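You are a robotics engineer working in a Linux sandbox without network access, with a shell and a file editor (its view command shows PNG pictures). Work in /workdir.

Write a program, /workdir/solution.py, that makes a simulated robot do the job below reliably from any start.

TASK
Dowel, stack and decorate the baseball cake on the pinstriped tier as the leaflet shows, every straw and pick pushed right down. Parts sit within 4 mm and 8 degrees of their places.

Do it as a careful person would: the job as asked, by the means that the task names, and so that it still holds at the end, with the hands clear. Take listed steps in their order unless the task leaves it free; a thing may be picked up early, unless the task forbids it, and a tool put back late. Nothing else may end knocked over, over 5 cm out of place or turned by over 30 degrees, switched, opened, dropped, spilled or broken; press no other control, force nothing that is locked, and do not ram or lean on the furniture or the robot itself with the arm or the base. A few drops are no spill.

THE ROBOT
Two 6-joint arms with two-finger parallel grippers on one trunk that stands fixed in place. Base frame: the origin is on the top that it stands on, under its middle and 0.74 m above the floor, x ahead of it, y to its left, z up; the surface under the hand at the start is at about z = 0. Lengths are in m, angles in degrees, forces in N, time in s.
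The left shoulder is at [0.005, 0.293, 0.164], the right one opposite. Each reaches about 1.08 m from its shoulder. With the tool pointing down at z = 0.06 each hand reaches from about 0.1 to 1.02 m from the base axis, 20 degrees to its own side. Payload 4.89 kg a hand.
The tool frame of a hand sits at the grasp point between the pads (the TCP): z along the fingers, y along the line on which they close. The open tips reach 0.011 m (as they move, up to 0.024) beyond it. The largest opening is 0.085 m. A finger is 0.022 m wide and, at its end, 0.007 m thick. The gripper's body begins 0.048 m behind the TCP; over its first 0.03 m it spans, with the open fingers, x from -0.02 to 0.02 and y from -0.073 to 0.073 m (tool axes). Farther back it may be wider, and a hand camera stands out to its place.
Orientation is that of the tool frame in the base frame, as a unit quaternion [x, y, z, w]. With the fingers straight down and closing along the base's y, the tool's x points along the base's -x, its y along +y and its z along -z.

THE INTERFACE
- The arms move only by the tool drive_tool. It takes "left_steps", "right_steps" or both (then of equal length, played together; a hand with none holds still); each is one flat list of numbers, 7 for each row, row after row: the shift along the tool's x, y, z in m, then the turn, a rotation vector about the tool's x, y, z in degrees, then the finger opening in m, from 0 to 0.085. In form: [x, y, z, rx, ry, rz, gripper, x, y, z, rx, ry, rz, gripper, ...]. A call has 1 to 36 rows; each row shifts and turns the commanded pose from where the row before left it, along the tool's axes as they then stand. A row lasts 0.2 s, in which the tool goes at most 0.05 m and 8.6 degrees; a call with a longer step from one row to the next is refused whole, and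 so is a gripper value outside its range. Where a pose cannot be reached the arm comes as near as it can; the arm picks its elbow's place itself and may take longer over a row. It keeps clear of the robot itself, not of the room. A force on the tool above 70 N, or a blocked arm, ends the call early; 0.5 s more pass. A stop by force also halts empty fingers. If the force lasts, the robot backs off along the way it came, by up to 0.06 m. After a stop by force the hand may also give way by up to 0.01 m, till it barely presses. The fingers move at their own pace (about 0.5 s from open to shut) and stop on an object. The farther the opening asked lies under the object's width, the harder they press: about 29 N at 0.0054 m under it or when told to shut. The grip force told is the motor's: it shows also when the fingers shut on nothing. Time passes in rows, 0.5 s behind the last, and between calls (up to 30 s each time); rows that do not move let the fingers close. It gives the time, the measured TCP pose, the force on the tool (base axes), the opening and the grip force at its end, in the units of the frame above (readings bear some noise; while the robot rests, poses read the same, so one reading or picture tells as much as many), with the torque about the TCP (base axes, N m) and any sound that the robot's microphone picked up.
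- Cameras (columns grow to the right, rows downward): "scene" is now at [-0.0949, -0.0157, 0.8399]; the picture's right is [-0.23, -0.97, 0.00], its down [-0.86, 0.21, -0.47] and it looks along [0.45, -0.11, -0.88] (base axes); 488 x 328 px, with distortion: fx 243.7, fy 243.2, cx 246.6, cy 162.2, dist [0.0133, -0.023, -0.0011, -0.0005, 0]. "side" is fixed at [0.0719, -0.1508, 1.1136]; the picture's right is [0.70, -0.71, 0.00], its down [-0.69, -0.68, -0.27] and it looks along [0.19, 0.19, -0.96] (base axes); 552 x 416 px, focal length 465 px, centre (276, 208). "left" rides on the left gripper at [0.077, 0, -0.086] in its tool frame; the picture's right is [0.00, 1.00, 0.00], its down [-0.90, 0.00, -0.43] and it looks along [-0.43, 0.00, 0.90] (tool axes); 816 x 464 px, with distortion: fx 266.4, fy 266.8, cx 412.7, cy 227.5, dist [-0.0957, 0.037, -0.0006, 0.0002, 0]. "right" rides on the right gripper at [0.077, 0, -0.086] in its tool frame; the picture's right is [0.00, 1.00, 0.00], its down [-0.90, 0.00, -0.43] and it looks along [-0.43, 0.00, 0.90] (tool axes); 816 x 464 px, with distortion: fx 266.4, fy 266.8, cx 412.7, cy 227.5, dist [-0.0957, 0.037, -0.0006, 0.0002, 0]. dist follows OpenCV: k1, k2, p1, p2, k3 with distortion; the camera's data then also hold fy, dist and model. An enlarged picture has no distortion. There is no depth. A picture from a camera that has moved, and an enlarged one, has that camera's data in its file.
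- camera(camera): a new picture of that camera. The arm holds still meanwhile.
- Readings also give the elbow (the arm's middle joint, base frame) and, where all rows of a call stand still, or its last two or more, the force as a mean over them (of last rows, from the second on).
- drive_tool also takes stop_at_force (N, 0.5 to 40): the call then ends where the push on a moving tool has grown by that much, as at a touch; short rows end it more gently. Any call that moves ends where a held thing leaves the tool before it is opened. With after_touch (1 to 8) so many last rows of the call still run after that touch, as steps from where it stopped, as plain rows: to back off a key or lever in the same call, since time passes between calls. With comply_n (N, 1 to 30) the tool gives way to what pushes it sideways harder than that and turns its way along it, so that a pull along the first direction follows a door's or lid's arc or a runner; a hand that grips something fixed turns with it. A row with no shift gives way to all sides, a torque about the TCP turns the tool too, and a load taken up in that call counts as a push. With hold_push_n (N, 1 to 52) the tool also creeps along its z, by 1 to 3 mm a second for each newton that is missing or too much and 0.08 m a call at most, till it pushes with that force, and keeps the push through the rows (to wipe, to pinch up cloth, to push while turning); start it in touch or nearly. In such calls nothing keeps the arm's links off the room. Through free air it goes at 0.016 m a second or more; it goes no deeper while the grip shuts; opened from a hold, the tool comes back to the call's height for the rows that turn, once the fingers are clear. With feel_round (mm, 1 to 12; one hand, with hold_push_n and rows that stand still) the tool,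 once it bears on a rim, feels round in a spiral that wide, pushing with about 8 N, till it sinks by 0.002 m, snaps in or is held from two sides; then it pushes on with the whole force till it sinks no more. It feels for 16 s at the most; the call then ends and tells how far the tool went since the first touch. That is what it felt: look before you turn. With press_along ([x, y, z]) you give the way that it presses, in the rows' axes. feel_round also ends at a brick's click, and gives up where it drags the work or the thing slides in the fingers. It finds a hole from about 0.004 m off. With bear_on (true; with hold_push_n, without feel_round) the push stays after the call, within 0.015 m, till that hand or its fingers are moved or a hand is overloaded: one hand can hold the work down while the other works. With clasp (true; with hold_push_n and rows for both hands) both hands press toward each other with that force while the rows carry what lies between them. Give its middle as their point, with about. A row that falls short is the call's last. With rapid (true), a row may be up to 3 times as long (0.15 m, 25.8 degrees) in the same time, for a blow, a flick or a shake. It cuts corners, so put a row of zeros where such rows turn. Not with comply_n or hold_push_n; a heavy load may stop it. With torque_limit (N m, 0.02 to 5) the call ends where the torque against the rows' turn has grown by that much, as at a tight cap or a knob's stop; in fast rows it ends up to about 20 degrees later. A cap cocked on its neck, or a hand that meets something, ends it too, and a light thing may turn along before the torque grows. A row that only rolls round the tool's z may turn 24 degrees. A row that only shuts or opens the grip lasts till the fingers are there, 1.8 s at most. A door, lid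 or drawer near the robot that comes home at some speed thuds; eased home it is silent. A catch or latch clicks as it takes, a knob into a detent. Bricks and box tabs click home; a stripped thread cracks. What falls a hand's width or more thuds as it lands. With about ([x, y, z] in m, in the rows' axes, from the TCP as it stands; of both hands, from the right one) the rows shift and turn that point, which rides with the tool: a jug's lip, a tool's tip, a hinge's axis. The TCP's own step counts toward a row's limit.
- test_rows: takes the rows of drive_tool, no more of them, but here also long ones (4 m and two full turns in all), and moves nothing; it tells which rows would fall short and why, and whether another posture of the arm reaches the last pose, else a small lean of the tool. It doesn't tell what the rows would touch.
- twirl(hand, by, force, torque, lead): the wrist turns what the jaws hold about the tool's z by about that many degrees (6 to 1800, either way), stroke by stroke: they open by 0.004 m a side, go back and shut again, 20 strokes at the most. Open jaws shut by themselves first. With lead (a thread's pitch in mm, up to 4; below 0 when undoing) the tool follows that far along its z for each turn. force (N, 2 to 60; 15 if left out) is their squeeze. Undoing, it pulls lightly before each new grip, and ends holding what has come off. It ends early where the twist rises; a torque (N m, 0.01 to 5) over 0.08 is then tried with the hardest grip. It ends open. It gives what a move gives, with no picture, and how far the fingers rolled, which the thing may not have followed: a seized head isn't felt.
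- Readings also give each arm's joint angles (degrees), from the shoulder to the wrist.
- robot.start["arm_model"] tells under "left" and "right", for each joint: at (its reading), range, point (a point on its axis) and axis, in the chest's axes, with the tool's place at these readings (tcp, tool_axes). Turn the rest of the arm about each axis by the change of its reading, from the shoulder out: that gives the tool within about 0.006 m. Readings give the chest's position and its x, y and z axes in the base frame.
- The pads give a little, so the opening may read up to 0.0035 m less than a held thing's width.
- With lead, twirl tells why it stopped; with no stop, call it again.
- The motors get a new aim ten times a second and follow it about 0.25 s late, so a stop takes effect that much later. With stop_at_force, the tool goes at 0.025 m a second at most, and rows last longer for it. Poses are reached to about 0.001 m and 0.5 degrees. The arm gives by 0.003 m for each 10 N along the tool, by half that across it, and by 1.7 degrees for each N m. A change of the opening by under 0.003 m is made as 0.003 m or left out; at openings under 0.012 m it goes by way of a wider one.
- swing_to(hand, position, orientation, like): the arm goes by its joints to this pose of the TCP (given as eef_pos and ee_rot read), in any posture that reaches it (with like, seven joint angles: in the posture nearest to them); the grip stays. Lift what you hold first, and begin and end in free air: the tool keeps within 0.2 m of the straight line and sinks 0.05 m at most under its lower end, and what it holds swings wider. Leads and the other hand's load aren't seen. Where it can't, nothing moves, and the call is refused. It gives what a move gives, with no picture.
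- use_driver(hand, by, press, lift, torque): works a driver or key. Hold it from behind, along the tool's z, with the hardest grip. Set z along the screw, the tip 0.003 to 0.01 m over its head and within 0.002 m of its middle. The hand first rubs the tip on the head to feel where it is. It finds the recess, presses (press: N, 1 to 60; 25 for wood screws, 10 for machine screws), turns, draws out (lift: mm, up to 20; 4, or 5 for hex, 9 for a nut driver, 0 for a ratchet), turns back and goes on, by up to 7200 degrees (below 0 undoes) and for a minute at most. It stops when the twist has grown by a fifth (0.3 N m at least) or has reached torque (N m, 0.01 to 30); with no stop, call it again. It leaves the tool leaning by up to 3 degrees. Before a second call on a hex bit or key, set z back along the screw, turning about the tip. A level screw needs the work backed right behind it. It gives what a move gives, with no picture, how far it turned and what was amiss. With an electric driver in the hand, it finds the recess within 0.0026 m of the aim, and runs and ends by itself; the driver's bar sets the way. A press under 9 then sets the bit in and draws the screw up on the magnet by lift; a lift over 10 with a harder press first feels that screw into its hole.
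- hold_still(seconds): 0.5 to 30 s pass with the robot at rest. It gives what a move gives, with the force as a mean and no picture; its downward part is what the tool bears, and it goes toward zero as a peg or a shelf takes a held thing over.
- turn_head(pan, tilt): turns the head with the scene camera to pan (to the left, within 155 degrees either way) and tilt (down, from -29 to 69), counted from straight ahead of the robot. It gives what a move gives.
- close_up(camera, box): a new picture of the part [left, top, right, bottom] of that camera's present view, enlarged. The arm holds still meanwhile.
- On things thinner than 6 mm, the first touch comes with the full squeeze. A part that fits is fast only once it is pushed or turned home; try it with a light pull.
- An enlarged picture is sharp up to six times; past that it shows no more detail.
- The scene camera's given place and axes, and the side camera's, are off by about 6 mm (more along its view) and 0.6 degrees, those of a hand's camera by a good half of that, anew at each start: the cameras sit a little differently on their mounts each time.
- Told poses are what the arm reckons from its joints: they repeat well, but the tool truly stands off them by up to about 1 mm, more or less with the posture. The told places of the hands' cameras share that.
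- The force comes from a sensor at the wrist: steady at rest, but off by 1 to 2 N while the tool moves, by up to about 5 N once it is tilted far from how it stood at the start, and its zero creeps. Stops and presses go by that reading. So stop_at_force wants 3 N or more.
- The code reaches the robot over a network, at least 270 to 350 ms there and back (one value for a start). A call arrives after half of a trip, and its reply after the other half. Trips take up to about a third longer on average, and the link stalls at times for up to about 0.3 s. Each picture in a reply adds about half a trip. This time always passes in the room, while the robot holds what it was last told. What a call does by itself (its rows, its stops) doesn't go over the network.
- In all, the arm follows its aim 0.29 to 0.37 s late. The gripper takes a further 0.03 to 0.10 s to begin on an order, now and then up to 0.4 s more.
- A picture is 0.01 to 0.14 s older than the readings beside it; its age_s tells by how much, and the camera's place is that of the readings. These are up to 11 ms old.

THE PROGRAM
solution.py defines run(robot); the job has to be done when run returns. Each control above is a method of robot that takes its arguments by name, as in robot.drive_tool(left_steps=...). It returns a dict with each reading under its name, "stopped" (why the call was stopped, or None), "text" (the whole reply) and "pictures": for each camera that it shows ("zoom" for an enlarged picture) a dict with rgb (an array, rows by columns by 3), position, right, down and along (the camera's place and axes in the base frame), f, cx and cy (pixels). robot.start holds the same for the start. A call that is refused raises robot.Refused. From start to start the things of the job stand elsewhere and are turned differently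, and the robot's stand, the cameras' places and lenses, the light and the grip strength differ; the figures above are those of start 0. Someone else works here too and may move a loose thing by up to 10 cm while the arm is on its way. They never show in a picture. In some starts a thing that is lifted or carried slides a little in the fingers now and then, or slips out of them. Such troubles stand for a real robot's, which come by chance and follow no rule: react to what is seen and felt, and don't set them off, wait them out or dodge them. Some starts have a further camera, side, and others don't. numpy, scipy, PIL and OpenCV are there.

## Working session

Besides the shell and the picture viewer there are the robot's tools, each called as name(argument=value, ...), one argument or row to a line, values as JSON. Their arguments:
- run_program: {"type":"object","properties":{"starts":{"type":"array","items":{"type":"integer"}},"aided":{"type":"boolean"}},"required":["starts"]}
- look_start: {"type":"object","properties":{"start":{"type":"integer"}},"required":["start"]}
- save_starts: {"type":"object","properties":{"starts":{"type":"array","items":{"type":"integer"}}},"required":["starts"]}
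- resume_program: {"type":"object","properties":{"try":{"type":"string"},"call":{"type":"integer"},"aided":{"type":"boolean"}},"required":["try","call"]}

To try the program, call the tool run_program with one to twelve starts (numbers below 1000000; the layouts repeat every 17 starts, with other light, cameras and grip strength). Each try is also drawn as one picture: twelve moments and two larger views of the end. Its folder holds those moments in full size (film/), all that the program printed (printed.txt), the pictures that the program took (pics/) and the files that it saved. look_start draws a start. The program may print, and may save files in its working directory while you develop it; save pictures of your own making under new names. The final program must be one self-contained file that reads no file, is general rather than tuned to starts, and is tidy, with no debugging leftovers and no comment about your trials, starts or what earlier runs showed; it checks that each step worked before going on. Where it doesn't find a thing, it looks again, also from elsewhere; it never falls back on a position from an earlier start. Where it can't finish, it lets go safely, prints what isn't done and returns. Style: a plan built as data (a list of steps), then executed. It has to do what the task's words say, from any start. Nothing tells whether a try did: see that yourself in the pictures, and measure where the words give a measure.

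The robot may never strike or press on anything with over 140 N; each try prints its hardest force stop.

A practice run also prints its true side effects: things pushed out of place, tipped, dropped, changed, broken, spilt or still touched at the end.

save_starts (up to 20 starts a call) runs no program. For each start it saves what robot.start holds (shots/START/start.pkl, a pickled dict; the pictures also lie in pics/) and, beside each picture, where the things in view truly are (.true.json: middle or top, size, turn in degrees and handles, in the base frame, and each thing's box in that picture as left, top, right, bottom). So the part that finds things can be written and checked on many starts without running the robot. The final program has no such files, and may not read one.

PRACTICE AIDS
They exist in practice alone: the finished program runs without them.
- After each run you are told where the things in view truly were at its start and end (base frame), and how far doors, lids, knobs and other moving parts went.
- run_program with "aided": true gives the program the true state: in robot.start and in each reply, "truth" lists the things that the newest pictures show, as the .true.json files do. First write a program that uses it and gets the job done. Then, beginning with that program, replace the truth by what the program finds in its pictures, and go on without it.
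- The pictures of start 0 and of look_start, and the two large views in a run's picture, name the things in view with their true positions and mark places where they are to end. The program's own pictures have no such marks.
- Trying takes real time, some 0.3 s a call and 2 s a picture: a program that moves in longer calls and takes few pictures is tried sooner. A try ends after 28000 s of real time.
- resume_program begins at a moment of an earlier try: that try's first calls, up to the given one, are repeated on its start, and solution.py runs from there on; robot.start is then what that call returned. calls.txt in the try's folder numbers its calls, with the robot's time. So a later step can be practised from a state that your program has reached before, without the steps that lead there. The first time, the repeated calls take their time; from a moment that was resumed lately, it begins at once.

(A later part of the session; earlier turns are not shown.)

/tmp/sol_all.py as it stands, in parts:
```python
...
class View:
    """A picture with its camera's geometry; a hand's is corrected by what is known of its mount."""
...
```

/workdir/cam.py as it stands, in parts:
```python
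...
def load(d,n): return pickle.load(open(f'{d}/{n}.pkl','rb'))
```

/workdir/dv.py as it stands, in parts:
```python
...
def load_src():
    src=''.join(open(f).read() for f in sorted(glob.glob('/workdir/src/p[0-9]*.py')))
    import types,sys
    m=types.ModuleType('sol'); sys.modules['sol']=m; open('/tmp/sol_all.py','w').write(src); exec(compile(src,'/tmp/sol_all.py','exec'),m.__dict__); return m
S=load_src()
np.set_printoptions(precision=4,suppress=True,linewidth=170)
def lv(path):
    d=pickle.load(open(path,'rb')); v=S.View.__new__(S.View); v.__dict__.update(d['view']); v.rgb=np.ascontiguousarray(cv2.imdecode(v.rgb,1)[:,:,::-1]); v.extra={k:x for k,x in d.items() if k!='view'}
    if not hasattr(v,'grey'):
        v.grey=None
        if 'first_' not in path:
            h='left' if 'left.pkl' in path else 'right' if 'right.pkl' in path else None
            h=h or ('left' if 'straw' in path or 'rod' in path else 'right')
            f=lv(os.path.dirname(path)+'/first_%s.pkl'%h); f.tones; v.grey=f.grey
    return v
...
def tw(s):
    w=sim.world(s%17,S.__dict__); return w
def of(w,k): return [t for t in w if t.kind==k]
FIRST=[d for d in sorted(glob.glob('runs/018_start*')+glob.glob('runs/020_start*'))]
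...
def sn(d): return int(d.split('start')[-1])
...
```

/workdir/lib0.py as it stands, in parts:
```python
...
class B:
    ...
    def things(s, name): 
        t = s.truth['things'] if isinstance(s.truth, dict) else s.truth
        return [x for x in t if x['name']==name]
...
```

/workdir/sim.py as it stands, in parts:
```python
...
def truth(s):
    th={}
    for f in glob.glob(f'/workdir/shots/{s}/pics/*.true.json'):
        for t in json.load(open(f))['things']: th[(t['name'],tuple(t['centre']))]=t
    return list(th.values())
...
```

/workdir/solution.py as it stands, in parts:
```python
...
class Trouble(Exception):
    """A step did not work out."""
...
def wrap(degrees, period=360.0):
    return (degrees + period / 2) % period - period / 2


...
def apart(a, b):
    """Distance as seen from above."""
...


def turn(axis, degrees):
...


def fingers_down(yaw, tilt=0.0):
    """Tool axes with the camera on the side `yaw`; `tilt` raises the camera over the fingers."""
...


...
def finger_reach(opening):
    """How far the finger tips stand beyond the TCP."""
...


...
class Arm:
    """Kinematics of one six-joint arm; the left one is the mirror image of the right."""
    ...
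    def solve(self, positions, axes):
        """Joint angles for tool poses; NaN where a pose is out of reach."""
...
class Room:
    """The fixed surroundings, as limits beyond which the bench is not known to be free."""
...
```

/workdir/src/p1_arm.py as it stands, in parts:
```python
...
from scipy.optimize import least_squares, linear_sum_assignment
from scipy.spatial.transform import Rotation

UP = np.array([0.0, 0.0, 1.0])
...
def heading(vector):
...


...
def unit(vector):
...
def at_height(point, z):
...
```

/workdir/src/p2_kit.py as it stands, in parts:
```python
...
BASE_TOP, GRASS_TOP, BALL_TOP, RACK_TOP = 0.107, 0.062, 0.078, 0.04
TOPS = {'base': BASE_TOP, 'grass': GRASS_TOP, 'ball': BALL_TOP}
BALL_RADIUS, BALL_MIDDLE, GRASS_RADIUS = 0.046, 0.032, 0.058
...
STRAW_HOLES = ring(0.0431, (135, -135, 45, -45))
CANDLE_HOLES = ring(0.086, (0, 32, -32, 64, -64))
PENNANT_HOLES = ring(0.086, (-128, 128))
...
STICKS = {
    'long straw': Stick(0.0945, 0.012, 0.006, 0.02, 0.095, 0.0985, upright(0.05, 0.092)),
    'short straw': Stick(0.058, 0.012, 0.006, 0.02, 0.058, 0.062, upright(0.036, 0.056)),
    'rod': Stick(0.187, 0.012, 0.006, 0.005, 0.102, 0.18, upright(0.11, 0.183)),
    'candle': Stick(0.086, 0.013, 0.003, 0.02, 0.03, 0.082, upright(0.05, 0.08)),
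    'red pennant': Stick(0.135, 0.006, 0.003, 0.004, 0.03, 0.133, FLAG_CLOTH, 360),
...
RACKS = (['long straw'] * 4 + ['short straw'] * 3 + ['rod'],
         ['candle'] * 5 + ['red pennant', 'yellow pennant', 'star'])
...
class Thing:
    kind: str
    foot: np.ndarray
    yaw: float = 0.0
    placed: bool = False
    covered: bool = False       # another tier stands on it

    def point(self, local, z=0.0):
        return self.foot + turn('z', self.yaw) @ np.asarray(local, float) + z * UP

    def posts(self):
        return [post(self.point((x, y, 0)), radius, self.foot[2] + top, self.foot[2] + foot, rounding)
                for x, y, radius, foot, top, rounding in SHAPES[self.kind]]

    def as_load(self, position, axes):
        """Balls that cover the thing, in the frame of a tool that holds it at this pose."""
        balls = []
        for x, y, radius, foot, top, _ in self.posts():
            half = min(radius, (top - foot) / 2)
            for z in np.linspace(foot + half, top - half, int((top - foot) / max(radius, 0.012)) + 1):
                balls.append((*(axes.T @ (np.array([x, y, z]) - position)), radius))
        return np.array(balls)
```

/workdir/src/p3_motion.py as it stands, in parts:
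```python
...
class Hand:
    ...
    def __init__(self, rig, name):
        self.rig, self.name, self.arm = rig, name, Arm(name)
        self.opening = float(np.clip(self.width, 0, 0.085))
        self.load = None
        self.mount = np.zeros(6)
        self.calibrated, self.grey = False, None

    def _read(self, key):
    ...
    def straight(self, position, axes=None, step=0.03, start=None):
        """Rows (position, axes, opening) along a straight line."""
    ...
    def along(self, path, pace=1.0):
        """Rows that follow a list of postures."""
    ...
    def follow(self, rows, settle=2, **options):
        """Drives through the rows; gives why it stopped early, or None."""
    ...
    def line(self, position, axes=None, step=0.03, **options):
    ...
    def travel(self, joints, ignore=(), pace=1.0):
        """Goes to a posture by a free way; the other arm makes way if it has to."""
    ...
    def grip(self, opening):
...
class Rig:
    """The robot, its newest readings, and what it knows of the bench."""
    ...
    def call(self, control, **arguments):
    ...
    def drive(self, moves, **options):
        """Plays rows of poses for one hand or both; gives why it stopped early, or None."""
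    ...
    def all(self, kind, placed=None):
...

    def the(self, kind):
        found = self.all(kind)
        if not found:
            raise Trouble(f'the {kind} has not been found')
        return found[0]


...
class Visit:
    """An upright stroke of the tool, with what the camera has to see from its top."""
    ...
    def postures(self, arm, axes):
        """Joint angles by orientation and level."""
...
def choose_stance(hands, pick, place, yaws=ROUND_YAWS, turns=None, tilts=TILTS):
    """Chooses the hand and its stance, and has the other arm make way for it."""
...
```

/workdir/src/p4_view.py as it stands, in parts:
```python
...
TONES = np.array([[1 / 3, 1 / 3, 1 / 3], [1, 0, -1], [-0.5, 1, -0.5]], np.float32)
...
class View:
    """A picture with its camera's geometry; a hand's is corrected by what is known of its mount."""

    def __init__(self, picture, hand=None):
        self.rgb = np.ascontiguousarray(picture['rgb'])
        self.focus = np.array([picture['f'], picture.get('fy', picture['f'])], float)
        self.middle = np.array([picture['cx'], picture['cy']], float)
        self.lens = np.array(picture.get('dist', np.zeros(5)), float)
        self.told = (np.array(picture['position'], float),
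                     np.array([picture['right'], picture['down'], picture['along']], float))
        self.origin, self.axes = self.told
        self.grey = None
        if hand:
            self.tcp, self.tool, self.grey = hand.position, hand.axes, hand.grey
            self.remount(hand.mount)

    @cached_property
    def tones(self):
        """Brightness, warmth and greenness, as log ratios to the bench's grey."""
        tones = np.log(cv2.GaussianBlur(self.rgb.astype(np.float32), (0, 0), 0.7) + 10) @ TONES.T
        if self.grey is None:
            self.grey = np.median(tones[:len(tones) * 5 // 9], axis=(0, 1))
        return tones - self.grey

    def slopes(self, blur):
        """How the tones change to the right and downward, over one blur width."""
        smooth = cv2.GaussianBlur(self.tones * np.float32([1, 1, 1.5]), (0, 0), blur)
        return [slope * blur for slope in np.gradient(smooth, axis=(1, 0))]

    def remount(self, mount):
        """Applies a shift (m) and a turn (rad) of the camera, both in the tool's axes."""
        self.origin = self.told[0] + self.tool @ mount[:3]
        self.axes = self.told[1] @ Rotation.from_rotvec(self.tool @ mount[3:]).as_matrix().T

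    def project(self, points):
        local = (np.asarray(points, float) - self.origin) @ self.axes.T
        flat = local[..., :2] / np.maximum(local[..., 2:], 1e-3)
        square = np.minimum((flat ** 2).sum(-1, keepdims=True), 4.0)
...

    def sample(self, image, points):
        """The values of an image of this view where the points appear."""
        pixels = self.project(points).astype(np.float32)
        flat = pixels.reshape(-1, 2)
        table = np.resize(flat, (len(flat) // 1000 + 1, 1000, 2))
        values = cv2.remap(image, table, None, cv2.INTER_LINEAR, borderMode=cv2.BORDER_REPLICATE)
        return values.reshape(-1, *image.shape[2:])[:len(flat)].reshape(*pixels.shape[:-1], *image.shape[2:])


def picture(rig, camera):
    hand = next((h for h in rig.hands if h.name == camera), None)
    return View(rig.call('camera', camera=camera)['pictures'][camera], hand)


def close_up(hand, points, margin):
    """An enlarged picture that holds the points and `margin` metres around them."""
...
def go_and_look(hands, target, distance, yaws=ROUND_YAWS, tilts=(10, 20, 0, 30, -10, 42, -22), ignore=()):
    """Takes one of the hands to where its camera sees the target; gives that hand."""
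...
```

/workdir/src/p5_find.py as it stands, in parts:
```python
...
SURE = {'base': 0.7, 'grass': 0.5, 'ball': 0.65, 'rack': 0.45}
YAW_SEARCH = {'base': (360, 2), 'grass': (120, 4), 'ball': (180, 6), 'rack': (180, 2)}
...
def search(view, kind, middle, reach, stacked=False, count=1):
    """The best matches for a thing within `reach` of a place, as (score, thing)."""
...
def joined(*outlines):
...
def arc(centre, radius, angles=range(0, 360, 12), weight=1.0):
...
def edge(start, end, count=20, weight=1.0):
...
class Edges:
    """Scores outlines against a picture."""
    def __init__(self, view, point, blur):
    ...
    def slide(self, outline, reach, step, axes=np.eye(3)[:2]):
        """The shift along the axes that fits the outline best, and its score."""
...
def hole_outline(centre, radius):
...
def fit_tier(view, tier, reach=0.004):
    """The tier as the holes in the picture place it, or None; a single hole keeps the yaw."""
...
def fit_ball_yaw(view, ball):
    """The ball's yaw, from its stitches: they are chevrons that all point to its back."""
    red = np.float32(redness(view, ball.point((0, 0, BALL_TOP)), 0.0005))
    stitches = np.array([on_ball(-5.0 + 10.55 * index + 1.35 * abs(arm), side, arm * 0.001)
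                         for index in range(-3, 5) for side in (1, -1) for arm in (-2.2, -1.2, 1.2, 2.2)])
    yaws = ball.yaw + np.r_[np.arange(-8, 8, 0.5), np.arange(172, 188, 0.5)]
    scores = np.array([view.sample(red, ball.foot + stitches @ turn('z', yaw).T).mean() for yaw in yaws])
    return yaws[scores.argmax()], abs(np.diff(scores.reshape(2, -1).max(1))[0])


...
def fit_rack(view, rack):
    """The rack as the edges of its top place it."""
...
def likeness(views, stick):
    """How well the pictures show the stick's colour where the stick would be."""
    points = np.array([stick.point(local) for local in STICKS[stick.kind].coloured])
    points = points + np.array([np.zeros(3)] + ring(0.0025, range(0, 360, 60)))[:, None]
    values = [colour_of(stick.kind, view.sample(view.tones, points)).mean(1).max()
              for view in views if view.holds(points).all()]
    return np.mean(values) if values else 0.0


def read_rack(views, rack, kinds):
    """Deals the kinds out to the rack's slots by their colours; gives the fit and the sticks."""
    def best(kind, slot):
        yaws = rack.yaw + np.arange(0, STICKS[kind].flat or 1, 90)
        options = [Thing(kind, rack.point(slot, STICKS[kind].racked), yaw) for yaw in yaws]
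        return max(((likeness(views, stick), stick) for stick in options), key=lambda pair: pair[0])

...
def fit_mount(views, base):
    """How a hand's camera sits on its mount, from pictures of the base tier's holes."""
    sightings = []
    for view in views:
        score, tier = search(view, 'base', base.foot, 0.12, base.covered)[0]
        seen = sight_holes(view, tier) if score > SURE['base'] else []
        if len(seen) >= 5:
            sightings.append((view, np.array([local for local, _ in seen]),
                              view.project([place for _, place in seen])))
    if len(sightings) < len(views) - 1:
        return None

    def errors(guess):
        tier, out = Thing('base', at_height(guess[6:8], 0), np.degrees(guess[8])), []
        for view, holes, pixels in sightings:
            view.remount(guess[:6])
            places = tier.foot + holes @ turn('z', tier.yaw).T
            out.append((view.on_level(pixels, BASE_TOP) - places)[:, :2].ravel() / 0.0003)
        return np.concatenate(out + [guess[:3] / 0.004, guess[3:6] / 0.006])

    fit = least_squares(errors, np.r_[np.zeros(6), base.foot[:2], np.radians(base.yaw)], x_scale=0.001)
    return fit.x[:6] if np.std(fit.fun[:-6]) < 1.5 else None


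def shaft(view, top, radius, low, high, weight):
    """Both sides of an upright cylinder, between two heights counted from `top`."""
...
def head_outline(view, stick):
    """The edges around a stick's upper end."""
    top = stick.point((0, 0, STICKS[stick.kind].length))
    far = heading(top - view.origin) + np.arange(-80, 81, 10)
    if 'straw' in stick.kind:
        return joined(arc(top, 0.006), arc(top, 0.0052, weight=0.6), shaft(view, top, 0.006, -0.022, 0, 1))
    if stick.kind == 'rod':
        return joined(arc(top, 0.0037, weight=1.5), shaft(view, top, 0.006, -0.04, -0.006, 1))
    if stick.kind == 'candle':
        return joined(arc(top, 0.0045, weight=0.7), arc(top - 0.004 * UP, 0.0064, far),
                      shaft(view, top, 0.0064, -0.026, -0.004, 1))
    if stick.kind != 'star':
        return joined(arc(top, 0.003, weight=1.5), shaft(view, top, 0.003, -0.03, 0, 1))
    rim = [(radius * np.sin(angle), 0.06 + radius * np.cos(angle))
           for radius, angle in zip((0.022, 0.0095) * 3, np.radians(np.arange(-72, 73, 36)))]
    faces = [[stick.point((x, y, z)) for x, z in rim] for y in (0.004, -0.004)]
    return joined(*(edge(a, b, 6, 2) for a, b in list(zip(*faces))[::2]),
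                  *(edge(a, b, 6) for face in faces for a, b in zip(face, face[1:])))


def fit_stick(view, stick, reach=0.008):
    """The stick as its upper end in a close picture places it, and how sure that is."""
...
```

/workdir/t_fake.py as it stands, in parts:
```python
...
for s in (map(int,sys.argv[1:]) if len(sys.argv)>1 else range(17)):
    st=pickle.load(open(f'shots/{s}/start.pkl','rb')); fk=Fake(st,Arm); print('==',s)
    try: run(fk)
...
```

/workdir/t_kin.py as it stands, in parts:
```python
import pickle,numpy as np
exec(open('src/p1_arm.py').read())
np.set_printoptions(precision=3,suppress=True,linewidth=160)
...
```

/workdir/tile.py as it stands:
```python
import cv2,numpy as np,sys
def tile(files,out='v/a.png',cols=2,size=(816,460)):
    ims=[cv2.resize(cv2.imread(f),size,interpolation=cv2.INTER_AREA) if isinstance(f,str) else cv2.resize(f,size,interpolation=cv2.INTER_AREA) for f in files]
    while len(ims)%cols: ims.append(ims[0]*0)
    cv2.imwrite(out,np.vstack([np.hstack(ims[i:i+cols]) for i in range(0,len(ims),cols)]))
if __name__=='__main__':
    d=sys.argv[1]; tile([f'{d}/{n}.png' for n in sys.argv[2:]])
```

```bash
cd /workdir; python3 - <<'EOF'
s=open('src/p5_find.py').read()
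s=s.replace('''        return joined(arc(top, 0.003, weight=1.5), shaft(view, top, 0.003, -0.03, 0, 1))
''','''        flag = [edge(stick.point((0.004, y, 0.134)), stick.point((0.03, y, 0.127)), 8, 0.2)
                for y in (0.0013, -0.0013)]
        return joined(arc(top, 0.003, weight=1.5), shaft(view, top, 0.003, -0.03, 0, 1), *flag)
''')
s+='''

def fit_tip(view, tip, radius, reach=0.006):
    """Where the lower end of a held stick is, taking its height as known; None if it is unclear."""
    edges = Edges(view, tip, 0.0002)
    away = unit(at_height(tip - view.origin, 0))
    side = np.cross(UP, away)
    shift, score = edges.slide(shaft(view, tip, radius, 0.006, 0.024, 1), reach, 0.0002, side[None])
    ticks = np.arange(reach, -reach, -0.0001)
    end = arc(tip + shift, radius, heading(-away) + np.arange(-50, 51, 5))
    scores = edges.score(end, np.outer(ticks, away)[:, None])
    peaks = find_peaks(scores, height=max(0.15, 0.3 * scores.max()), prominence=0.1, distance=8)[0]
    note('tip', round(score, 2), [(round(ticks[i] * 1000, 1), round(scores[i], 2)) for i in peaks], round(shift @ side * 1000, 1))  # dev
    if score < 0.15 or not len(peaks):
        return None
    return tip + shift + ticks[peaks[0]] * away


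def fit_hole(view, hole, radius, tip, stem, reach=0.005):
    """Where a hole is that a held stick partly hides; None if it is unclear."""
    outline = hole_outline(hole, radius)
    rays = view.origin - outline.points
    shaft_points = outline.points + rays / rays[:, 2:] * np.linspace(0, 0.05, 50)[:, None, None] \\
        + rays / rays[:, 2:] * (tip[2] - hole[2])
    hidden = (np.linalg.norm((shaft_points - tip)[..., :2], axis=-1) < stem + 0.0005).any(0)
    outline.weights = outline.weights * np.where(hidden, 0.05, 1)
    shift, score = Edges(view, hole, 0.0003).slide(outline, reach, 0.0004)
    note('hole', round(score, 2), (shift[:2] * 1000).round(1), round(hidden.mean(), 2))  # dev
    return hole + shift if score > 0.4 else None


def find_line(views, outline, axis, span):
    """The place within `span` along an axis at which a straight outline shows best, or None."""
    ticks = np.arange(*span, 0.002)
    if not len(ticks):
        return None
    scores = np.max([Edges(view, outline.points[0] + np.mean(span) * axis, 0.0015)
                     .score(outline, np.outer(ticks, axis)[:, None]) for view in views], axis=0)
    note('line', axis, round(ticks[scores.argmax()], 3), scores.max().round(2))  # dev
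    return ticks[scores.argmax()] if scores.max() > 0.15 else None
'''
open('src/p5_find.py','w').write(s)
s=open('src/p1_arm.py').read()
s=s.replace('from scipy.spatial','from scipy.signal import find_peaks\nfrom scipy.spatial')
open('src/p1_arm.py','w').write(s)
EOF
cat > t_w.py <<'EOF'
from dv import *
S.note=lambda *a:None
for s in range(17,34):
    st=pickle.load(open(f'shots/{s}/start.pkl','rb')); w=tw(s); b=of(w,'base')[0]
    V={k:S.View(p) for k,p in st['pictures'].items()}
    ds=[d for d in FIRST if sn(d)==s]
    if ds: V.update({'f'+h[0]:lv(ds[-1]+'/first_%s.pkl'%h) for h in('left','right')})
    o=''
    for k in V:
        if k in('left','fl','side'): continue
        v=V[k]; t=np.arange(b.foot[1]-0.8,b.foot[1]-0.42,0.002); ol=S.edge(np.array([0.2,b.foot[1]-0.5,0]),np.array([0.5,b.foot[1]-0.5,0]),40)
        sc=S.Edges(v,ol.points[20],0.0015).score(ol,np.outer(t-b.foot[1]+0.5,[0,1,0])[:,None]); o+=' %s %.3f(%.2f/%.2f)'%(k[:2],t[sc.argmax()]-b.foot[1],sc.max(),sc[abs(t-t[sc.argmax()])>0.02].max())
    o+=' | leaf'
    for k in V:
        if k in('right','fr','side'): continue
        v=V[k]; t=np.arange(0.44,0.62,0.002); ol=S.edge(np.array([0.5,b.foot[1]-0.03,0]),np.array([0.5,b.foot[1]+0.3,0]),40)
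        sc=S.Edges(v,ol.points[20],0.0015).score(ol,np.outer(t-0.5,[1,0,0])[:,None]); o+=' %s %.3f(%.2f/%.2f)'%(k[:2],t[sc.argmax()],sc.max(),sc[abs(t-t[sc.argmax()])>0.02].max())
    print(s,o,[ (t['centre'][0]-0.0965,round(t['centre'][1]-b.foot[1],3),t['yaw']) for t in sim.truth(s)+sim.truth(s-17) if 'leaflet' in t['name']][:1])
EOF
python3 t_w.py
```

```text
17  sc -0.532(0.14/0.08) ri -0.526(0.28/0.03) fr -0.522(0.29/0.04) | leaf sc 0.540(0.31/0.15) le 0.456(0.28/0.26) fl 0.520(0.28/0.24) []
18  sc -0.534(0.18/0.14) ri -0.538(0.19/0.02) fr -0.540(0.22/0.05) | leaf sc 0.534(0.39/0.22) le 0.530(0.41/0.25) fl 0.530(0.30/0.14) []
19  sc -0.564(0.17/0.07) ri -0.526(0.31/0.02) fr -0.526(0.38/0.05) | leaf sc 0.534(0.36/0.14) le 0.606(0.27/0.23) fl 0.542(0.22/0.19) []
20  sc -0.558(0.20/0.18) ri -0.512(0.19/0.03) fr -0.516(0.24/0.04) | leaf sc 0.542(0.37/0.13) le 0.536(0.28/0.26) fl 0.538(0.20/0.17) []
21  sc -0.686(0.21/0.20) ri -0.526(0.25/0.03) fr -0.528(0.25/0.06) | leaf sc 0.536(0.47/0.12) le 0.526(0.43/0.16) fl 0.526(0.39/0.20) [(0.5255, np.float64(0.154), -90.0)]
22  sc -0.522(0.16/0.11) ri -0.530(0.27/0.02) fr -0.530(0.25/0.04) | leaf sc 0.494(0.46/0.21) le 0.494(0.24/0.19) fl 0.488(0.25/0.24) []
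23  sc -0.572(0.25/0.15) ri -0.528(0.18/0.02) fr -0.532(0.26/0.05) | leaf sc 0.570(0.29/0.19) le 0.550(0.21/0.18) fl 0.482(0.17/0.16) []
24  sc -0.458(0.19/0.14) ri -0.518(0.34/0.23) fr -0.518(0.53/0.12) | leaf sc 0.542(0.48/0.12) le 0.536(0.35/0.15) fl 0.534(0.30/0.19) []
25  sc -0.514(0.27/0.15) ri -0.530(0.24/0.02) fr -0.532(0.23/0.02) | leaf sc 0.534(0.40/0.12) le 0.528(0.44/0.12) fl 0.526(0.31/0.17) []
26  sc -0.454(0.20/0.11) ri -0.520(0.21/0.02) fr -0.526(0.44/0.04) | leaf sc 0.546(0.32/0.16) le 0.532(0.35/0.26) fl 0.530(0.27/0.19) [(0.5315, np.float64(0.152), -90.0)]
27  sc -0.578(0.17/0.08) ri -0.532(0.46/0.06) fr -0.532(0.41/0.06) | leaf sc 0.480(0.36/0.22) le 0.480(0.41/0.22) fl 0.478(0.33/0.19) []
28  sc -0.520(0.14/0.12) ri -0.520(0.29/0.07) fr -0.520(0.33/0.07) | leaf sc 0.474(0.34/0.19) le 0.484(0.27/0.22) fl 0.544(0.23/0.23) []
29  sc -0.520(0.29/0.15) ri -0.800(0.00/0.00) fr -0.512(0.23/0.07) | leaf sc 0.500(0.42/0.18) le 0.480(0.32/0.16) fl 0.478(0.23/0.18) []
30  sc -0.502(0.16/0.10) ri -0.522(0.32/0.04) fr -0.524(0.28/0.06) | leaf sc 0.486(0.32/0.19) le 0.476(0.47/0.27) fl 0.476(0.38/0.23) []
31  sc -0.524(0.14/0.13) ri -0.516(0.35/0.03) fr -0.508(0.35/0.07) | leaf sc 0.548(0.37/0.09) le 0.528(0.27/0.22) fl 0.532(0.24/0.17) []
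32  sc -0.516(0.18/0.12) ri -0.524(0.28/0.02) fr -0.522(0.31/0.04) | leaf sc 0.532(0.35/0.15) le 0.536(0.40/0.10) fl 0.534(0.28/0.24) []
33  sc -0.528(0.13/0.06) ri -0.524(0.09/0.02) fr -0.514(0.32/0.17) | leaf sc 0.526(0.48/0.19) le 0.598(0.22/0.22) fl 0.536(0.18/0.13) []
```

```bash
cd /workdir; python3 - <<'EOF'
s=open('src/p5_find.py').read()
s=s[:s.index("def find_line(")]+'''def first_line(views, outline, axis, reach):
    """How far a straight outline goes along an axis till it lies on an edge, or None."""
    ticks = np.arange(0, reach, 0.002)
    shifts = np.outer(ticks, axis)[:, None]
    scores = np.max([Edges(view, outline.points.mean(0) + axis * reach / 2, 0.0015).score(outline, shifts)
                     * view.clear_of_fingers(outline.points + shifts).mean(1) for view in views], axis=0)
    peaks = find_peaks(scores, height=max(0.12, 0.55 * scores.max()))[0]
    note('line', axis, [(round(ticks[i], 3), round(scores[i], 2)) for i in peaks])  # dev
    return ticks[peaks[0]] if len(peaks) else None
'''
s=s.replace("options = [Thing(kind, rack.point(slot, STICKS[kind].racked), yaw) for yaw in yaws]","options = [Thing(kind, rack.point(slot, STICKS[kind].racked), yaw, rack) for yaw in yaws]")
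s=s.replace("    for view in views:\n        score, tier = search(view, 'base', base.foot, 0.12, base.covered)[0]","    for view in views:\n        score, tier = search(view, 'base', base.foot, 0.03)[0]")
open('src/p5_find.py','w').write(s)
s=open('src/p4_view.py').read()
s=s.replace("    def sample(self,",'''    def clear_of_fingers(self, points):
        local = (points - self.origin) @ self.tool
        return local[..., 0] > -0.66 * local[..., 2]

    def sample(self,''')
open('src/p4_view.py','w').write(s)
s=open('src/p2_kit.py').read()
s=s.replace("    placed: bool = False\n    covered: bool = False       # another tier stands on it\n","    on: 'Thing' = None          # the rack or tier that carries it\n\n    @property\n    def placed(self):\n        return self.on is not None and self.on.kind != 'rack'\n")
s=s.replace("'ball': BALL_TOP}","'ball': BALL_TOP, 'rack': RACK_TOP}")
s=s.replace('''    def posts(self):''','''    @property
    def top(self):
        return self.point((0, 0, TOPS[self.kind] if self.kind in TOPS else STICKS[self.kind].length))

    def posts(self):''')
open('src/p2_kit.py','w').write(s)
s=open('src/p3_motion.py').read()
s=s.replace('''    def the(self, kind):''','''    def riders(self, thing):
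        """Everything that the thing carries."""
        return [r for t in self.things if t.on is thing for r in (t, *self.riders(t))]

    def shift(self, thing, seen):
        """Notes that the thing, with all that it carries, stands as seen."""
        old, twist = thing.foot, seen.yaw - thing.yaw
        for moved in (thing, *self.riders(thing)):
            moved.foot = seen.foot + turn('z', twist) @ (moved.foot - old)
            moved.yaw += twist

    def the(self, kind):''')
s=s.replace("        self.calibrated, self.grey = False, None\n","        self.grey = None\n")
open('src/p3_motion.py','w').write(s)
EOF
cat > src/p6_survey.py <<'EOF'


# ---------------------------------------------------------------- the survey

LOOK = {'base': (0.27, 0.125), 'grass': (0.22, 0.075), 'ball': (0.2, 0.06), 'rack': (0.3, 0.125)}
HINT = {'base': 0.7, 'grass': 0.3, 'ball': 0.41, 'rack': 0.5}


def glance(rig):
    """Wide pictures of the bench, for which the hands only rise and tilt."""
    views = [View(rig.lenses[hand.name], hand) for hand in rig.hands]
    moves = {}
    for hand in rig.hands:
        wrist = at_height(hand.position - Arm.TOOL * hand.axes[:, 2], 0.62)
        axes = fingers_down(180, np.clip(100 * (wrist[0] - 0.34), -20, 32))
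        joints = hand.arm.solve(wrist + Arm.TOOL * axes[:, 2], axes)[0]
        if np.isfinite(joints).all():
            rows = hand.along([hand.joints, joints])
            moves[hand] = rows + rows[-1:] * 2
    if moves:
        rig.drive(moves)
    for hand in rig.hands:
        view = picture(rig, hand.name)
        keepv(view, 'glance_' + hand.name)  # dev
        view.grey = hand.grey = view.measure_grey()
        views[rig.hands.index(hand)].grey = hand.grey
        views.append(view)
    return views


def candidates(rig, views, kind):
    """Likely places of a kind of thing in wide pictures, where nothing else is known to stand."""
    found = [match for view in views for match in
             search(view, kind, np.array([0.38, view.origin[1], 0]), (0.3, 0.46), count=3)]
    taken = [thing for thing in rig.things if thing.kind in TOPS]
    kept = []
    for score, thing in sorted(found, key=lambda match: -match[0]):
        if score > HINT[kind] and all(apart(thing.foot, other.foot) > 0.08 + 0.06 * (other.kind == 'base')
                                      for other in taken + kept):
            kept.append(thing)
    return kept


def add_findings(rig, views):
    """Adds what the pictures show of the things that are not known yet."""
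    for kind in ('base', 'grass'):
        if not rig.all(kind):
            rig.things += candidates(rig, views, kind)[:1]
    wanted = [kinds for kinds in RACKS if not rig.all(kinds[0])]
    for rack in candidates(rig, views, 'rack') if wanted else []:
        for kinds in wanted:
            fit, sticks = max((read_rack([view], rack, kinds) for view in views), key=lambda read: read[0])
            if fit > 0.7 and not rig.all(kinds[0]):
                rig.things += [rack, *sticks]
    if not rig.all('ball'):
        rig.things += candidates(rig, views, 'ball')[:1]
    bound_room(rig)


def bound_room(rig):
    """Counts the bench beyond the things of the job as taken."""
    room, points = rig.room, []
    for thing in rig.things:
        points += [(x + r, y + r) for x, y, r, *_ in thing.posts() if thing.kind != 'ball']
    if points:
        far, left = np.max(points, axis=0)
        room.leaflet_foot, room.neighbour = far + 0.002, left + 0.025
        room.leaflet_end = min(thing.foot[1] for thing in rig.things if thing.kind in TOPS) + 0.08


def missing(rig):
    return [kind for kind in (*TOPS, RACKS[0][0], RACKS[1][0]) if not rig.all(kind)]


def other_viewpoints(rig, around):
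    """Wide pictures from one place after another, the nearest first."""
    spots = [np.array([x, y, 0.05]) for x in (0.28, 0.48) for y in np.arange(-0.75, 0.4, 0.22)
             if rig.room.right_wall + 0.1 < y]
    for spot in sorted(spots, key=lambda spot: apart(spot, around)):
        try:
            hand = go_and_look(rig.hands, spot, 0.42, ignore=rig.things)
        except Trouble:
            continue
        yield picture(rig, hand.name)


def find_wall(rig, views):
    start = min([rig.right.position[1]] + [thing.foot[1] for thing in rig.things]) - 0.03
    gap = first_line(views, edge(np.array([0.2, start, 0]), np.array([0.45, start, 0]), 40),
                     np.array([0.0, -1.0, 0.0]), 0.45)
    rig.room.right_wall = start - (0.06 if gap is None else gap - 0.015)


def find_leaflet(rig):
    """Moves the limits of the free bench out to the leaflet's foot and its right end."""
    room, base = rig.room, rig.the('base')
    hand = go_and_look(rig.hands, np.array([room.leaflet_foot + 0.03, base.foot[1], 0.03]), 0.4,
                       yaws=np.arange(150.0, 211, 10), ignore=rig.things)
    view = picture(rig, hand.name)
    keepv(view, 'leaflet')  # dev
    start = np.array([room.leaflet_foot - 0.01, base.foot[1], 0])
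    gap = first_line([view], edge(start, start + [0, 0.25, 0], 40), np.array([1.0, 0.0, 0.0]), 0.2)
    if gap is not None:
        room.leaflet_foot = start[0] + gap - 0.003
        start = np.array([start[0] + gap, base.foot[1] - 0.13, 0])
        gap = first_line([view], edge(start, start + [0.035, 0, 0.07], 30), np.array([0.0, 1.0, 0.0]), 0.13)
        room.leaflet_end = start[1] + (gap or 0) - 0.01


def calibrate(hand):
    """Finds how the hand's camera sits, from the base tier's holes as seen from three sides."""
    base, views = hand.rig.the('base'), []
    for yaw, distance, tilts in ((180, 0.33, (0, 10, 20, -10)), (60, 0.22, (20, 10, 30, 0)),
                                 (300, 0.22, (10, 20, 0, 30))):
        go_and_look([hand], base.top, distance, yaw + np.arange(-40.0, 41, 10), tilts)
        views.append(close_up(hand, base.top, 0.115))
        keepv(views[-1], 'cal_' + hand.name)  # dev
    mount = fit_mount(views, base)
    if mount is None:
        examine([hand], base)
        raise Trouble(f'the {hand.name} camera could not be checked against the base tier')
    hand.mount = mount
    note('mount', hand.name, (mount[:3] * 1000).round(1), np.degrees(mount[3:]).round(2))  # dev


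def measure(rig, view, thing, reach):
    """The thing as a picture places it within `reach` of where it was, or None."""
    stacked = any(rider.kind in TOPS for rider in rig.riders(thing))
    score, seen = search(view, thing.kind, thing.foot, reach, stacked)[0]
    note('measure', thing.kind, round(score, 2), ((seen.foot - thing.foot)[:2] * 1000).round())  # dev
    if score < SURE[thing.kind]:
        return None
    seen.yaw = thing.yaw + wrap(seen.yaw - thing.yaw, YAW_SEARCH[thing.kind][0])
    if thing.kind == 'rack':
        return fit_rack(view, seen)
    seen = fit_tier(view, seen)
    if seen and thing.kind == 'ball':
        seen.yaw = fit_ball_yaw(view, seen)
    return seen


def relocate(rig, thing, hand):
    """Looks for a thing that is not where it was: from here, then from elsewhere."""
    views = itertools.chain([picture(rig, hand.name)], other_viewpoints(rig, thing.foot))
    stacked = any(rider.kind in TOPS for rider in rig.riders(thing))
    others = [other for other in rig.things if other is not thing and other.on is None]
    for view in itertools.islice(views, 6):
        keepv(view, 'relocate')  # dev
        for score, seen in search(view, thing.kind, thing.foot, 0.2, stacked, count=2):
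            if score > HINT[thing.kind] and all(apart(seen.foot, other.foot) > 0.08 for other in others):
                seen.yaw = thing.yaw + wrap(seen.yaw - thing.yaw, YAW_SEARCH[thing.kind][0])
                rig.shift(thing, seen)
                return
    raise Trouble(f'the {thing.kind} cannot be found again')


def examine(hands, thing):
    """Takes a close look at a tier or a rack and notes where it stands; gives the picture."""
    rig, (distance, margin) = hands[0].rig, LOOK[thing.kind]
    for _ in range(3):
        hand = go_and_look(hands, thing.top, distance, ignore=[thing, *rig.riders(thing)])
        view = close_up(hand, thing.top, margin)
        keepv(view, 'examine_' + thing.kind)  # dev
        seen = measure(rig, view, thing, 0.025)
        if seen:
            rig.shift(thing, seen)
            return view
        relocate(rig, thing, hand)
    raise Trouble(f'the {thing.kind} cannot be made out')


def find_things(rig):
    views = glance(rig)
    add_findings(rig, views)
    find_wall(rig, views[1::2])
    if missing(rig):
        for view in other_viewpoints(rig, rig.right.position):
            add_findings(rig, [view])
            if not missing(rig):
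                break
    note('found', *['%s %s %d' % (t.kind, t.foot[:2].round(3), t.yaw) for t in rig.things if t.kind in TOPS])  # dev
    if missing(rig):
        raise Trouble('not found: ' + ', '.join(missing(rig)))


def check_cameras(rig):
    for hand in rig.hands:
        calibrate(hand)


def measure_things(rig):
    for thing in sorted((t for t in rig.things if t.kind in TOPS), key=lambda t: t.foot[1]):
        examine(rig.hands, thing)
    bound_room(rig)
    find_leaflet(rig)
    note('measured', *['%s %s %.1f' % (t.kind, t.foot[:2].round(4), t.yaw) for t in rig.things if t.kind in TOPS], rig.room)  # dev
EOF
cat > src/p7_sticks.py <<'EOF'


# ---------------------------------------------------------------- straws, rod and picks

STICK_OPENING = 0.03
HOVER = 0.014


def lower(hand, position, step, force):
    """Goes down till it is there or touches; gives the push that it then rests with."""
    before = hand.force
    hand.line(position, step=step, stop_at_force=force)
    return float((hand.force - before)[2])


def stick_visits(stick, tier, hole):
    """The strokes that take a stick from its rack and set it into a hole."""
    kind = STICKS[stick.kind]
    pick = Visit(stick.foot + kind.grip * UP, max(RACK_TOP - kind.racked + 0.015, 0.045), STICK_OPENING,
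                 [stick.top - 0.003 * UP], [stick])
    depth = min(kind.sink, kind.grip - finger_reach(0) - 0.002)
    place = Visit(hole + (kind.grip - depth) * UP, depth + HOVER, kind.width + 0.012,
                  [hole + 0.003 * UP], [stick], tier)
    return pick, place


def plan_stick(rig, kind, tier, hole, yaw):
    """Chooses a stick of this kind and the stance for it."""
    flat, trouble = STICKS[kind].flat, Trouble(f'no {kind} is left')
    for stick in sorted(rig.all(kind, placed=False), key=lambda stick: -stick.crowding):
        options = {}
        if flat:
            options = dict(yaws=stick.yaw + np.arange(180, 540, flat),
                           turns=yaw - stick.yaw + np.arange(0, 360, flat))
        try:
            return stick, choose_stance(rig.hands, *stick_visits(stick, tier, hole), **options)
        except Trouble as error:
            trouble = error
    raise trouble


def take_stick(stance, stick, pick):
    """Draws the stick out of its rack."""
    hand, kind = stance.hand, STICKS[stick.kind]
    hand.opening = STICK_OPENING
    hand.travel(pick.postures(hand.arm, stance.pick_axes[None])[0, -1])
    view = close_up(hand, [stick.top, stick.top - 0.03 * UP], 0.035)
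    seen, score = fit_stick(view, stick)
    keepv(view, 'pre_' + stick.kind, stick=stick.foot, yaw=stick.yaw, kind=stick.kind)  # dev
    note('pre', stick.kind, hand.name, stance.tilt, round(score, 2), round(likeness([view], seen), 2), ((seen.foot - stick.foot)[:2] * 1000).round(1))  # dev
    if score < 0.3:
        raise Trouble(f'the {stick.kind} is not where it was')
    stick.foot = seen.foot
    spot = stick.foot + kind.grip * UP
    rows = hand.straight(at_height(spot, hand.position[2] - 0.008), stance.pick_axes)
    push = hand.force
    stopped = hand.follow(rows + hand.straight(spot, step=0.005, start=rows[-1]), stop_at_force=5)
    note('down', stopped, ((hand.position - spot) * 1000).round(1), (hand.force - push).round(1))  # dev
    hand.grip(kind.width - 0.0015)
    note('grip', hand.width, hand.squeeze, (hand.force - push).round(1))  # dev
    hand.load = stick.as_load(hand.position, hand.axes)
    held = hand.axes.T @ (stick.foot - hand.position)
    stopped = hand.line(hand.position + pick.rise * UP, step=0.015)
    note('lift', stopped, hand.width, hand.squeeze, (hand.force - push).round(1))  # dev
    return held


def aim_stick(hand, stick, held, hole):
    """Looks at the held stick's end and the hole; gives both as seen."""
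    kind = STICKS[stick.kind]
    tip = hand.position + hand.axes @ held
    view = close_up(hand, [tip + 0.025 * UP, hole], 0.018)
    keepv(view, 'aim_' + stick.kind, tip=tip, hole=hole, kind=stick.kind)  # dev
    seen = fit_tip(view, tip, kind.stem)
    if seen is not None:
        note('tipoff', (hand.axes.T @ (seen - tip) * 1000).round(1))  # dev
        tip = seen
    seen = fit_hole(view, hole, kind.stem + 0.0003, tip, kind.stem)
    return tip, hole if seen is None else seen


def insert_stick(stance, stick, held, place, hole):
    hand, kind = stance.hand, STICKS[stick.kind]
    hand.travel(place.postures(hand.arm, stance.place_axes[None])[0, -1], [stick])
    tip, hole = aim_stick(hand, stick, held, hole)
    mouth = hand.position + hole - tip
    hand.line(mouth + 0.003 * UP, stance.place_axes, step=0.006)
    note('mouth', ((hand.position - mouth) * 1000).round(1))  # dev
    keepv(close_up(hand, [hole + 0.025 * UP, hole], 0.018), 'mouth_' + stick.kind, tip=tip + hand.position - mouth + hole - tip, hole=hole, kind=stick.kind)  # dev
    push = hand.force
    lower(hand, mouth - 0.003 * UP, 0.0007, 3)
    note('entry', hand.rig.state['stopped'], ((hand.position - mouth) * 1000).round(1), (hand.force - push).round(1))  # dev
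    if hand.rig.state['stopped']:
        raise Trouble('missed')
    depth = min(kind.sink + 0.03, kind.grip - finger_reach(0) - 0.002)
    lower(hand, mouth - depth * UP, 0.001 if 'straw' not in stick.kind else 0.004, 4)
    note('home', hand.rig.state['stopped'], ((hand.position - mouth) * 1000).round(1), (hand.force - push).round(1))  # dev
    hand.grip(kind.width + 0.012)
    hand.load = None
    stick.foot = hole - kind.sink * UP
    hand.line(hand.position + 0.045 * UP)
    keepv(close_up(hand, [stick.top, hole], 0.03), 'after_' + stick.kind, stick=stick.foot, hole=hole, kind=stick.kind)  # dev


def set_stick(rig, kind, tier, hole, yaw=0):
    tier = rig.the(tier)
    hole, yaw = tier.point(hole, TOPS[tier.kind]), tier.yaw + yaw
    stick, stance = plan_stick(rig, kind, tier, hole, yaw)
    pick, place = stick_visits(stick, tier, hole)
    held = take_stick(stance, stick, pick)
    insert_stick(stance, stick, held, place, hole)
    stick.on, stick.yaw = tier, yaw
EOF
python3 - <<'EOF'
s=open('/workdir/src/p4_view.py').read()
a=s.index("    @cached_property"); b=s.index("    def slopes")
s=s[:a]+'''    @cached_property
    def _logs(self):
        return np.log(cv2.GaussianBlur(self.rgb.astype(np.float32), (0, 0), 0.7) + 10) @ TONES.T

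    def measure_grey(self):
        """The tones of the bench, from a wide picture's part that is clear of the fingers."""
        return np.median(self._logs[:len(self.rgb) * 5 // 9], axis=(0, 1))

    @cached_property
    def tones(self):
        """Brightness, warmth and greenness, as log ratios to the bench's grey."""
        return self._logs - self.grey

'''+s[b:]
s=s.replace('''    def __init__(self, picture, hand=None):''','''    def __init__(self, picture, hand):''')
s=s.replace('''        self.origin, self.axes = self.told
        self.grey = None
        if hand:
            self.tcp, self.tool, self.grey = hand.position, hand.axes, hand.grey
            self.remount(hand.mount)
''','''        self.tcp, self.name = hand.position, hand.name  # dev
        self.tool, self.grey = hand.axes, hand.grey
        self.remount(hand.mount)
''')
s=s.replace('''def picture(rig, camera):
    hand = next((h for h in rig.hands if h.name == camera), None)
    return View(rig.call('camera', camera=camera)['pictures'][camera], hand)''','''def picture(hand):
    return View(hand.rig.call('camera', camera=hand.name)['pictures'][hand.name], hand)''')
s=s.replace('"""A picture with its camera\'s geometry; a hand\'s is corrected by what is known of its mount."""','"""A hand camera\'s picture, with its geometry corrected by what is known of the mount."""')
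open('/workdir/src/p4_view.py','w').write(s)
s=open('/workdir/src/p6_survey.py').read()
s=s.replace("picture(rig, hand.name)","picture(hand)")
open('/workdir/src/p6_survey.py','w').write(s)
s=open('/workdir/src/p7_sticks.py').read()
s=s.replace("key=lambda stick: -stick.crowding","key=lambda stick: apart(stick.foot, Arm.SHOULDER)")
open('/workdir/src/p7_sticks.py','w').write(s)
s=open('/workdir/src/p5_find.py').read()
s=s.replace("return yaws[scores.argmax()], abs(np.diff(scores.reshape(2, -1).max(1))[0])","return yaws[scores.argmax()]")
open('/workdir/src/p5_find.py','w').write(s)
s=open('/workdir/dv.py').read()
s=s.replace("        v.grey=None\n","        v.grey=v.measure_grey()\n").replace("f.tones; v.grey","v.grey").replace("S=load_src()","S=load_src(); S.note=S.keepv=lambda *a,**k:None")
s=s.replace("    if not hasattr(v,'grey'):","    if getattr(v,'grey',None) is None:")
open('/workdir/dv.py','w').write(s)
EOF
cat > src/dev.py <<'EOF'


import pickle, time
np.set_printoptions(precision=4, suppress=True, linewidth=170, legacy='1.25')
DEV = dict(n=0, rig=None, log=None)
def note(*a):
    if DEV['log'] is None: DEV['log'] = open('log.txt', 'w')
    print('%4.0f' % (DEV['rig'].state['time_s'] if DEV['rig'] else 0), *a, file=DEV['log'], flush=True)
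def tr(rig, *names):
    t = rig.state.get('truth') or []
    t = t['things'] if isinstance(t, dict) else t
    return [x for x in t if any(n in x['name'] for n in names)]
def brief(ts): return ' '.join('%s%s y%s t%s z%s' % (t['name'][:4], t['centre'], t['yaw'], t['tilt'], t['foot_top_z']) for t in ts)
def keepv(view, name, **more):
    d = {k: x for k, x in view.__dict__.items() if k not in ('tones', '_logs')}; d['rgb'] = cv2.imencode('.png', view.rgb[:, :, ::-1])[1]
    DEV['n'] += 1
    pickle.dump(dict(view=d, truth=DEV['rig'] and DEV['rig'].state.get('truth'), **more), open('%03d_%s.pkl' % (DEV['n'], name.replace(' ', '_')), 'wb'))
def save_world(rig, name):
    ts = rig.things
    pickle.dump(dict(things=[(t.kind, t.foot, t.yaw, ts.index(t.on) if t.on else None) for t in ts], room=astuple(rig.room), lenses={k: {a: b for a, b in p.items()} for k, p in rig.lenses.items() if k in ('left', 'right')},
                     hands=[(h.mount, h.grey, h.opening) for h in rig.hands], calls=DEV.get('calls')), open(name + '.world', 'wb'))
def load_world(rig, w):
    rig.things = [Thing(k, np.array(f), y) for k, f, y, _ in w['things']]
    for t, x in zip(rig.things, w['things']): t.on = None if x[3] is None else rig.things[x[3]]
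    rig.room = Room(*w['room']); rig.lenses = w['lenses']
    for h, x in zip(rig.hands, w['hands']): h.mount, h.grey, h.opening = x
EOF
cat > mk.sh <<'EOF'
#!/bin/sh
cd /workdir; cat src/p[0-9]*.py src/dev.py "$@" > solution.py
EOF
cat > e14.py <<'EOF'
def run(robot):
    rig = DEV['rig'] = Rig(robot)
    steps = [(find_things,), (check_cameras,), (measure_things,)]
    steps += [(set_stick, 'long straw', 'base', h) for h in STRAW_HOLES[:2]] + [(set_stick, 'rod', 'base', np.zeros(3))]
    steps += [(set_stick, 'candle', 'base', h) for h in CANDLE_HOLES[:2]]
    steps += [(set_stick, 'red pennant', 'base', PENNANT_HOLES[0], -90), (set_stick, 'star', 'base', PENNANT_HOLES[1], 90)]
    for i, (f, *a) in enumerate(steps):
        note('==', f.__name__, *a[:1])
        try: f(rig, *a)
        except Trouble as e:
            print('TROUBLE', f.__name__, a[:1], e); return
        save_world(rig, 'w%02d' % i)
EOF
./mk.sh e14.py; python3 -c "import ast;ast.parse(open('/workdir/solution.py').read())"; python3 -m pyflakes solution.py 2>/dev/null | head
```

```text
(no output)
```

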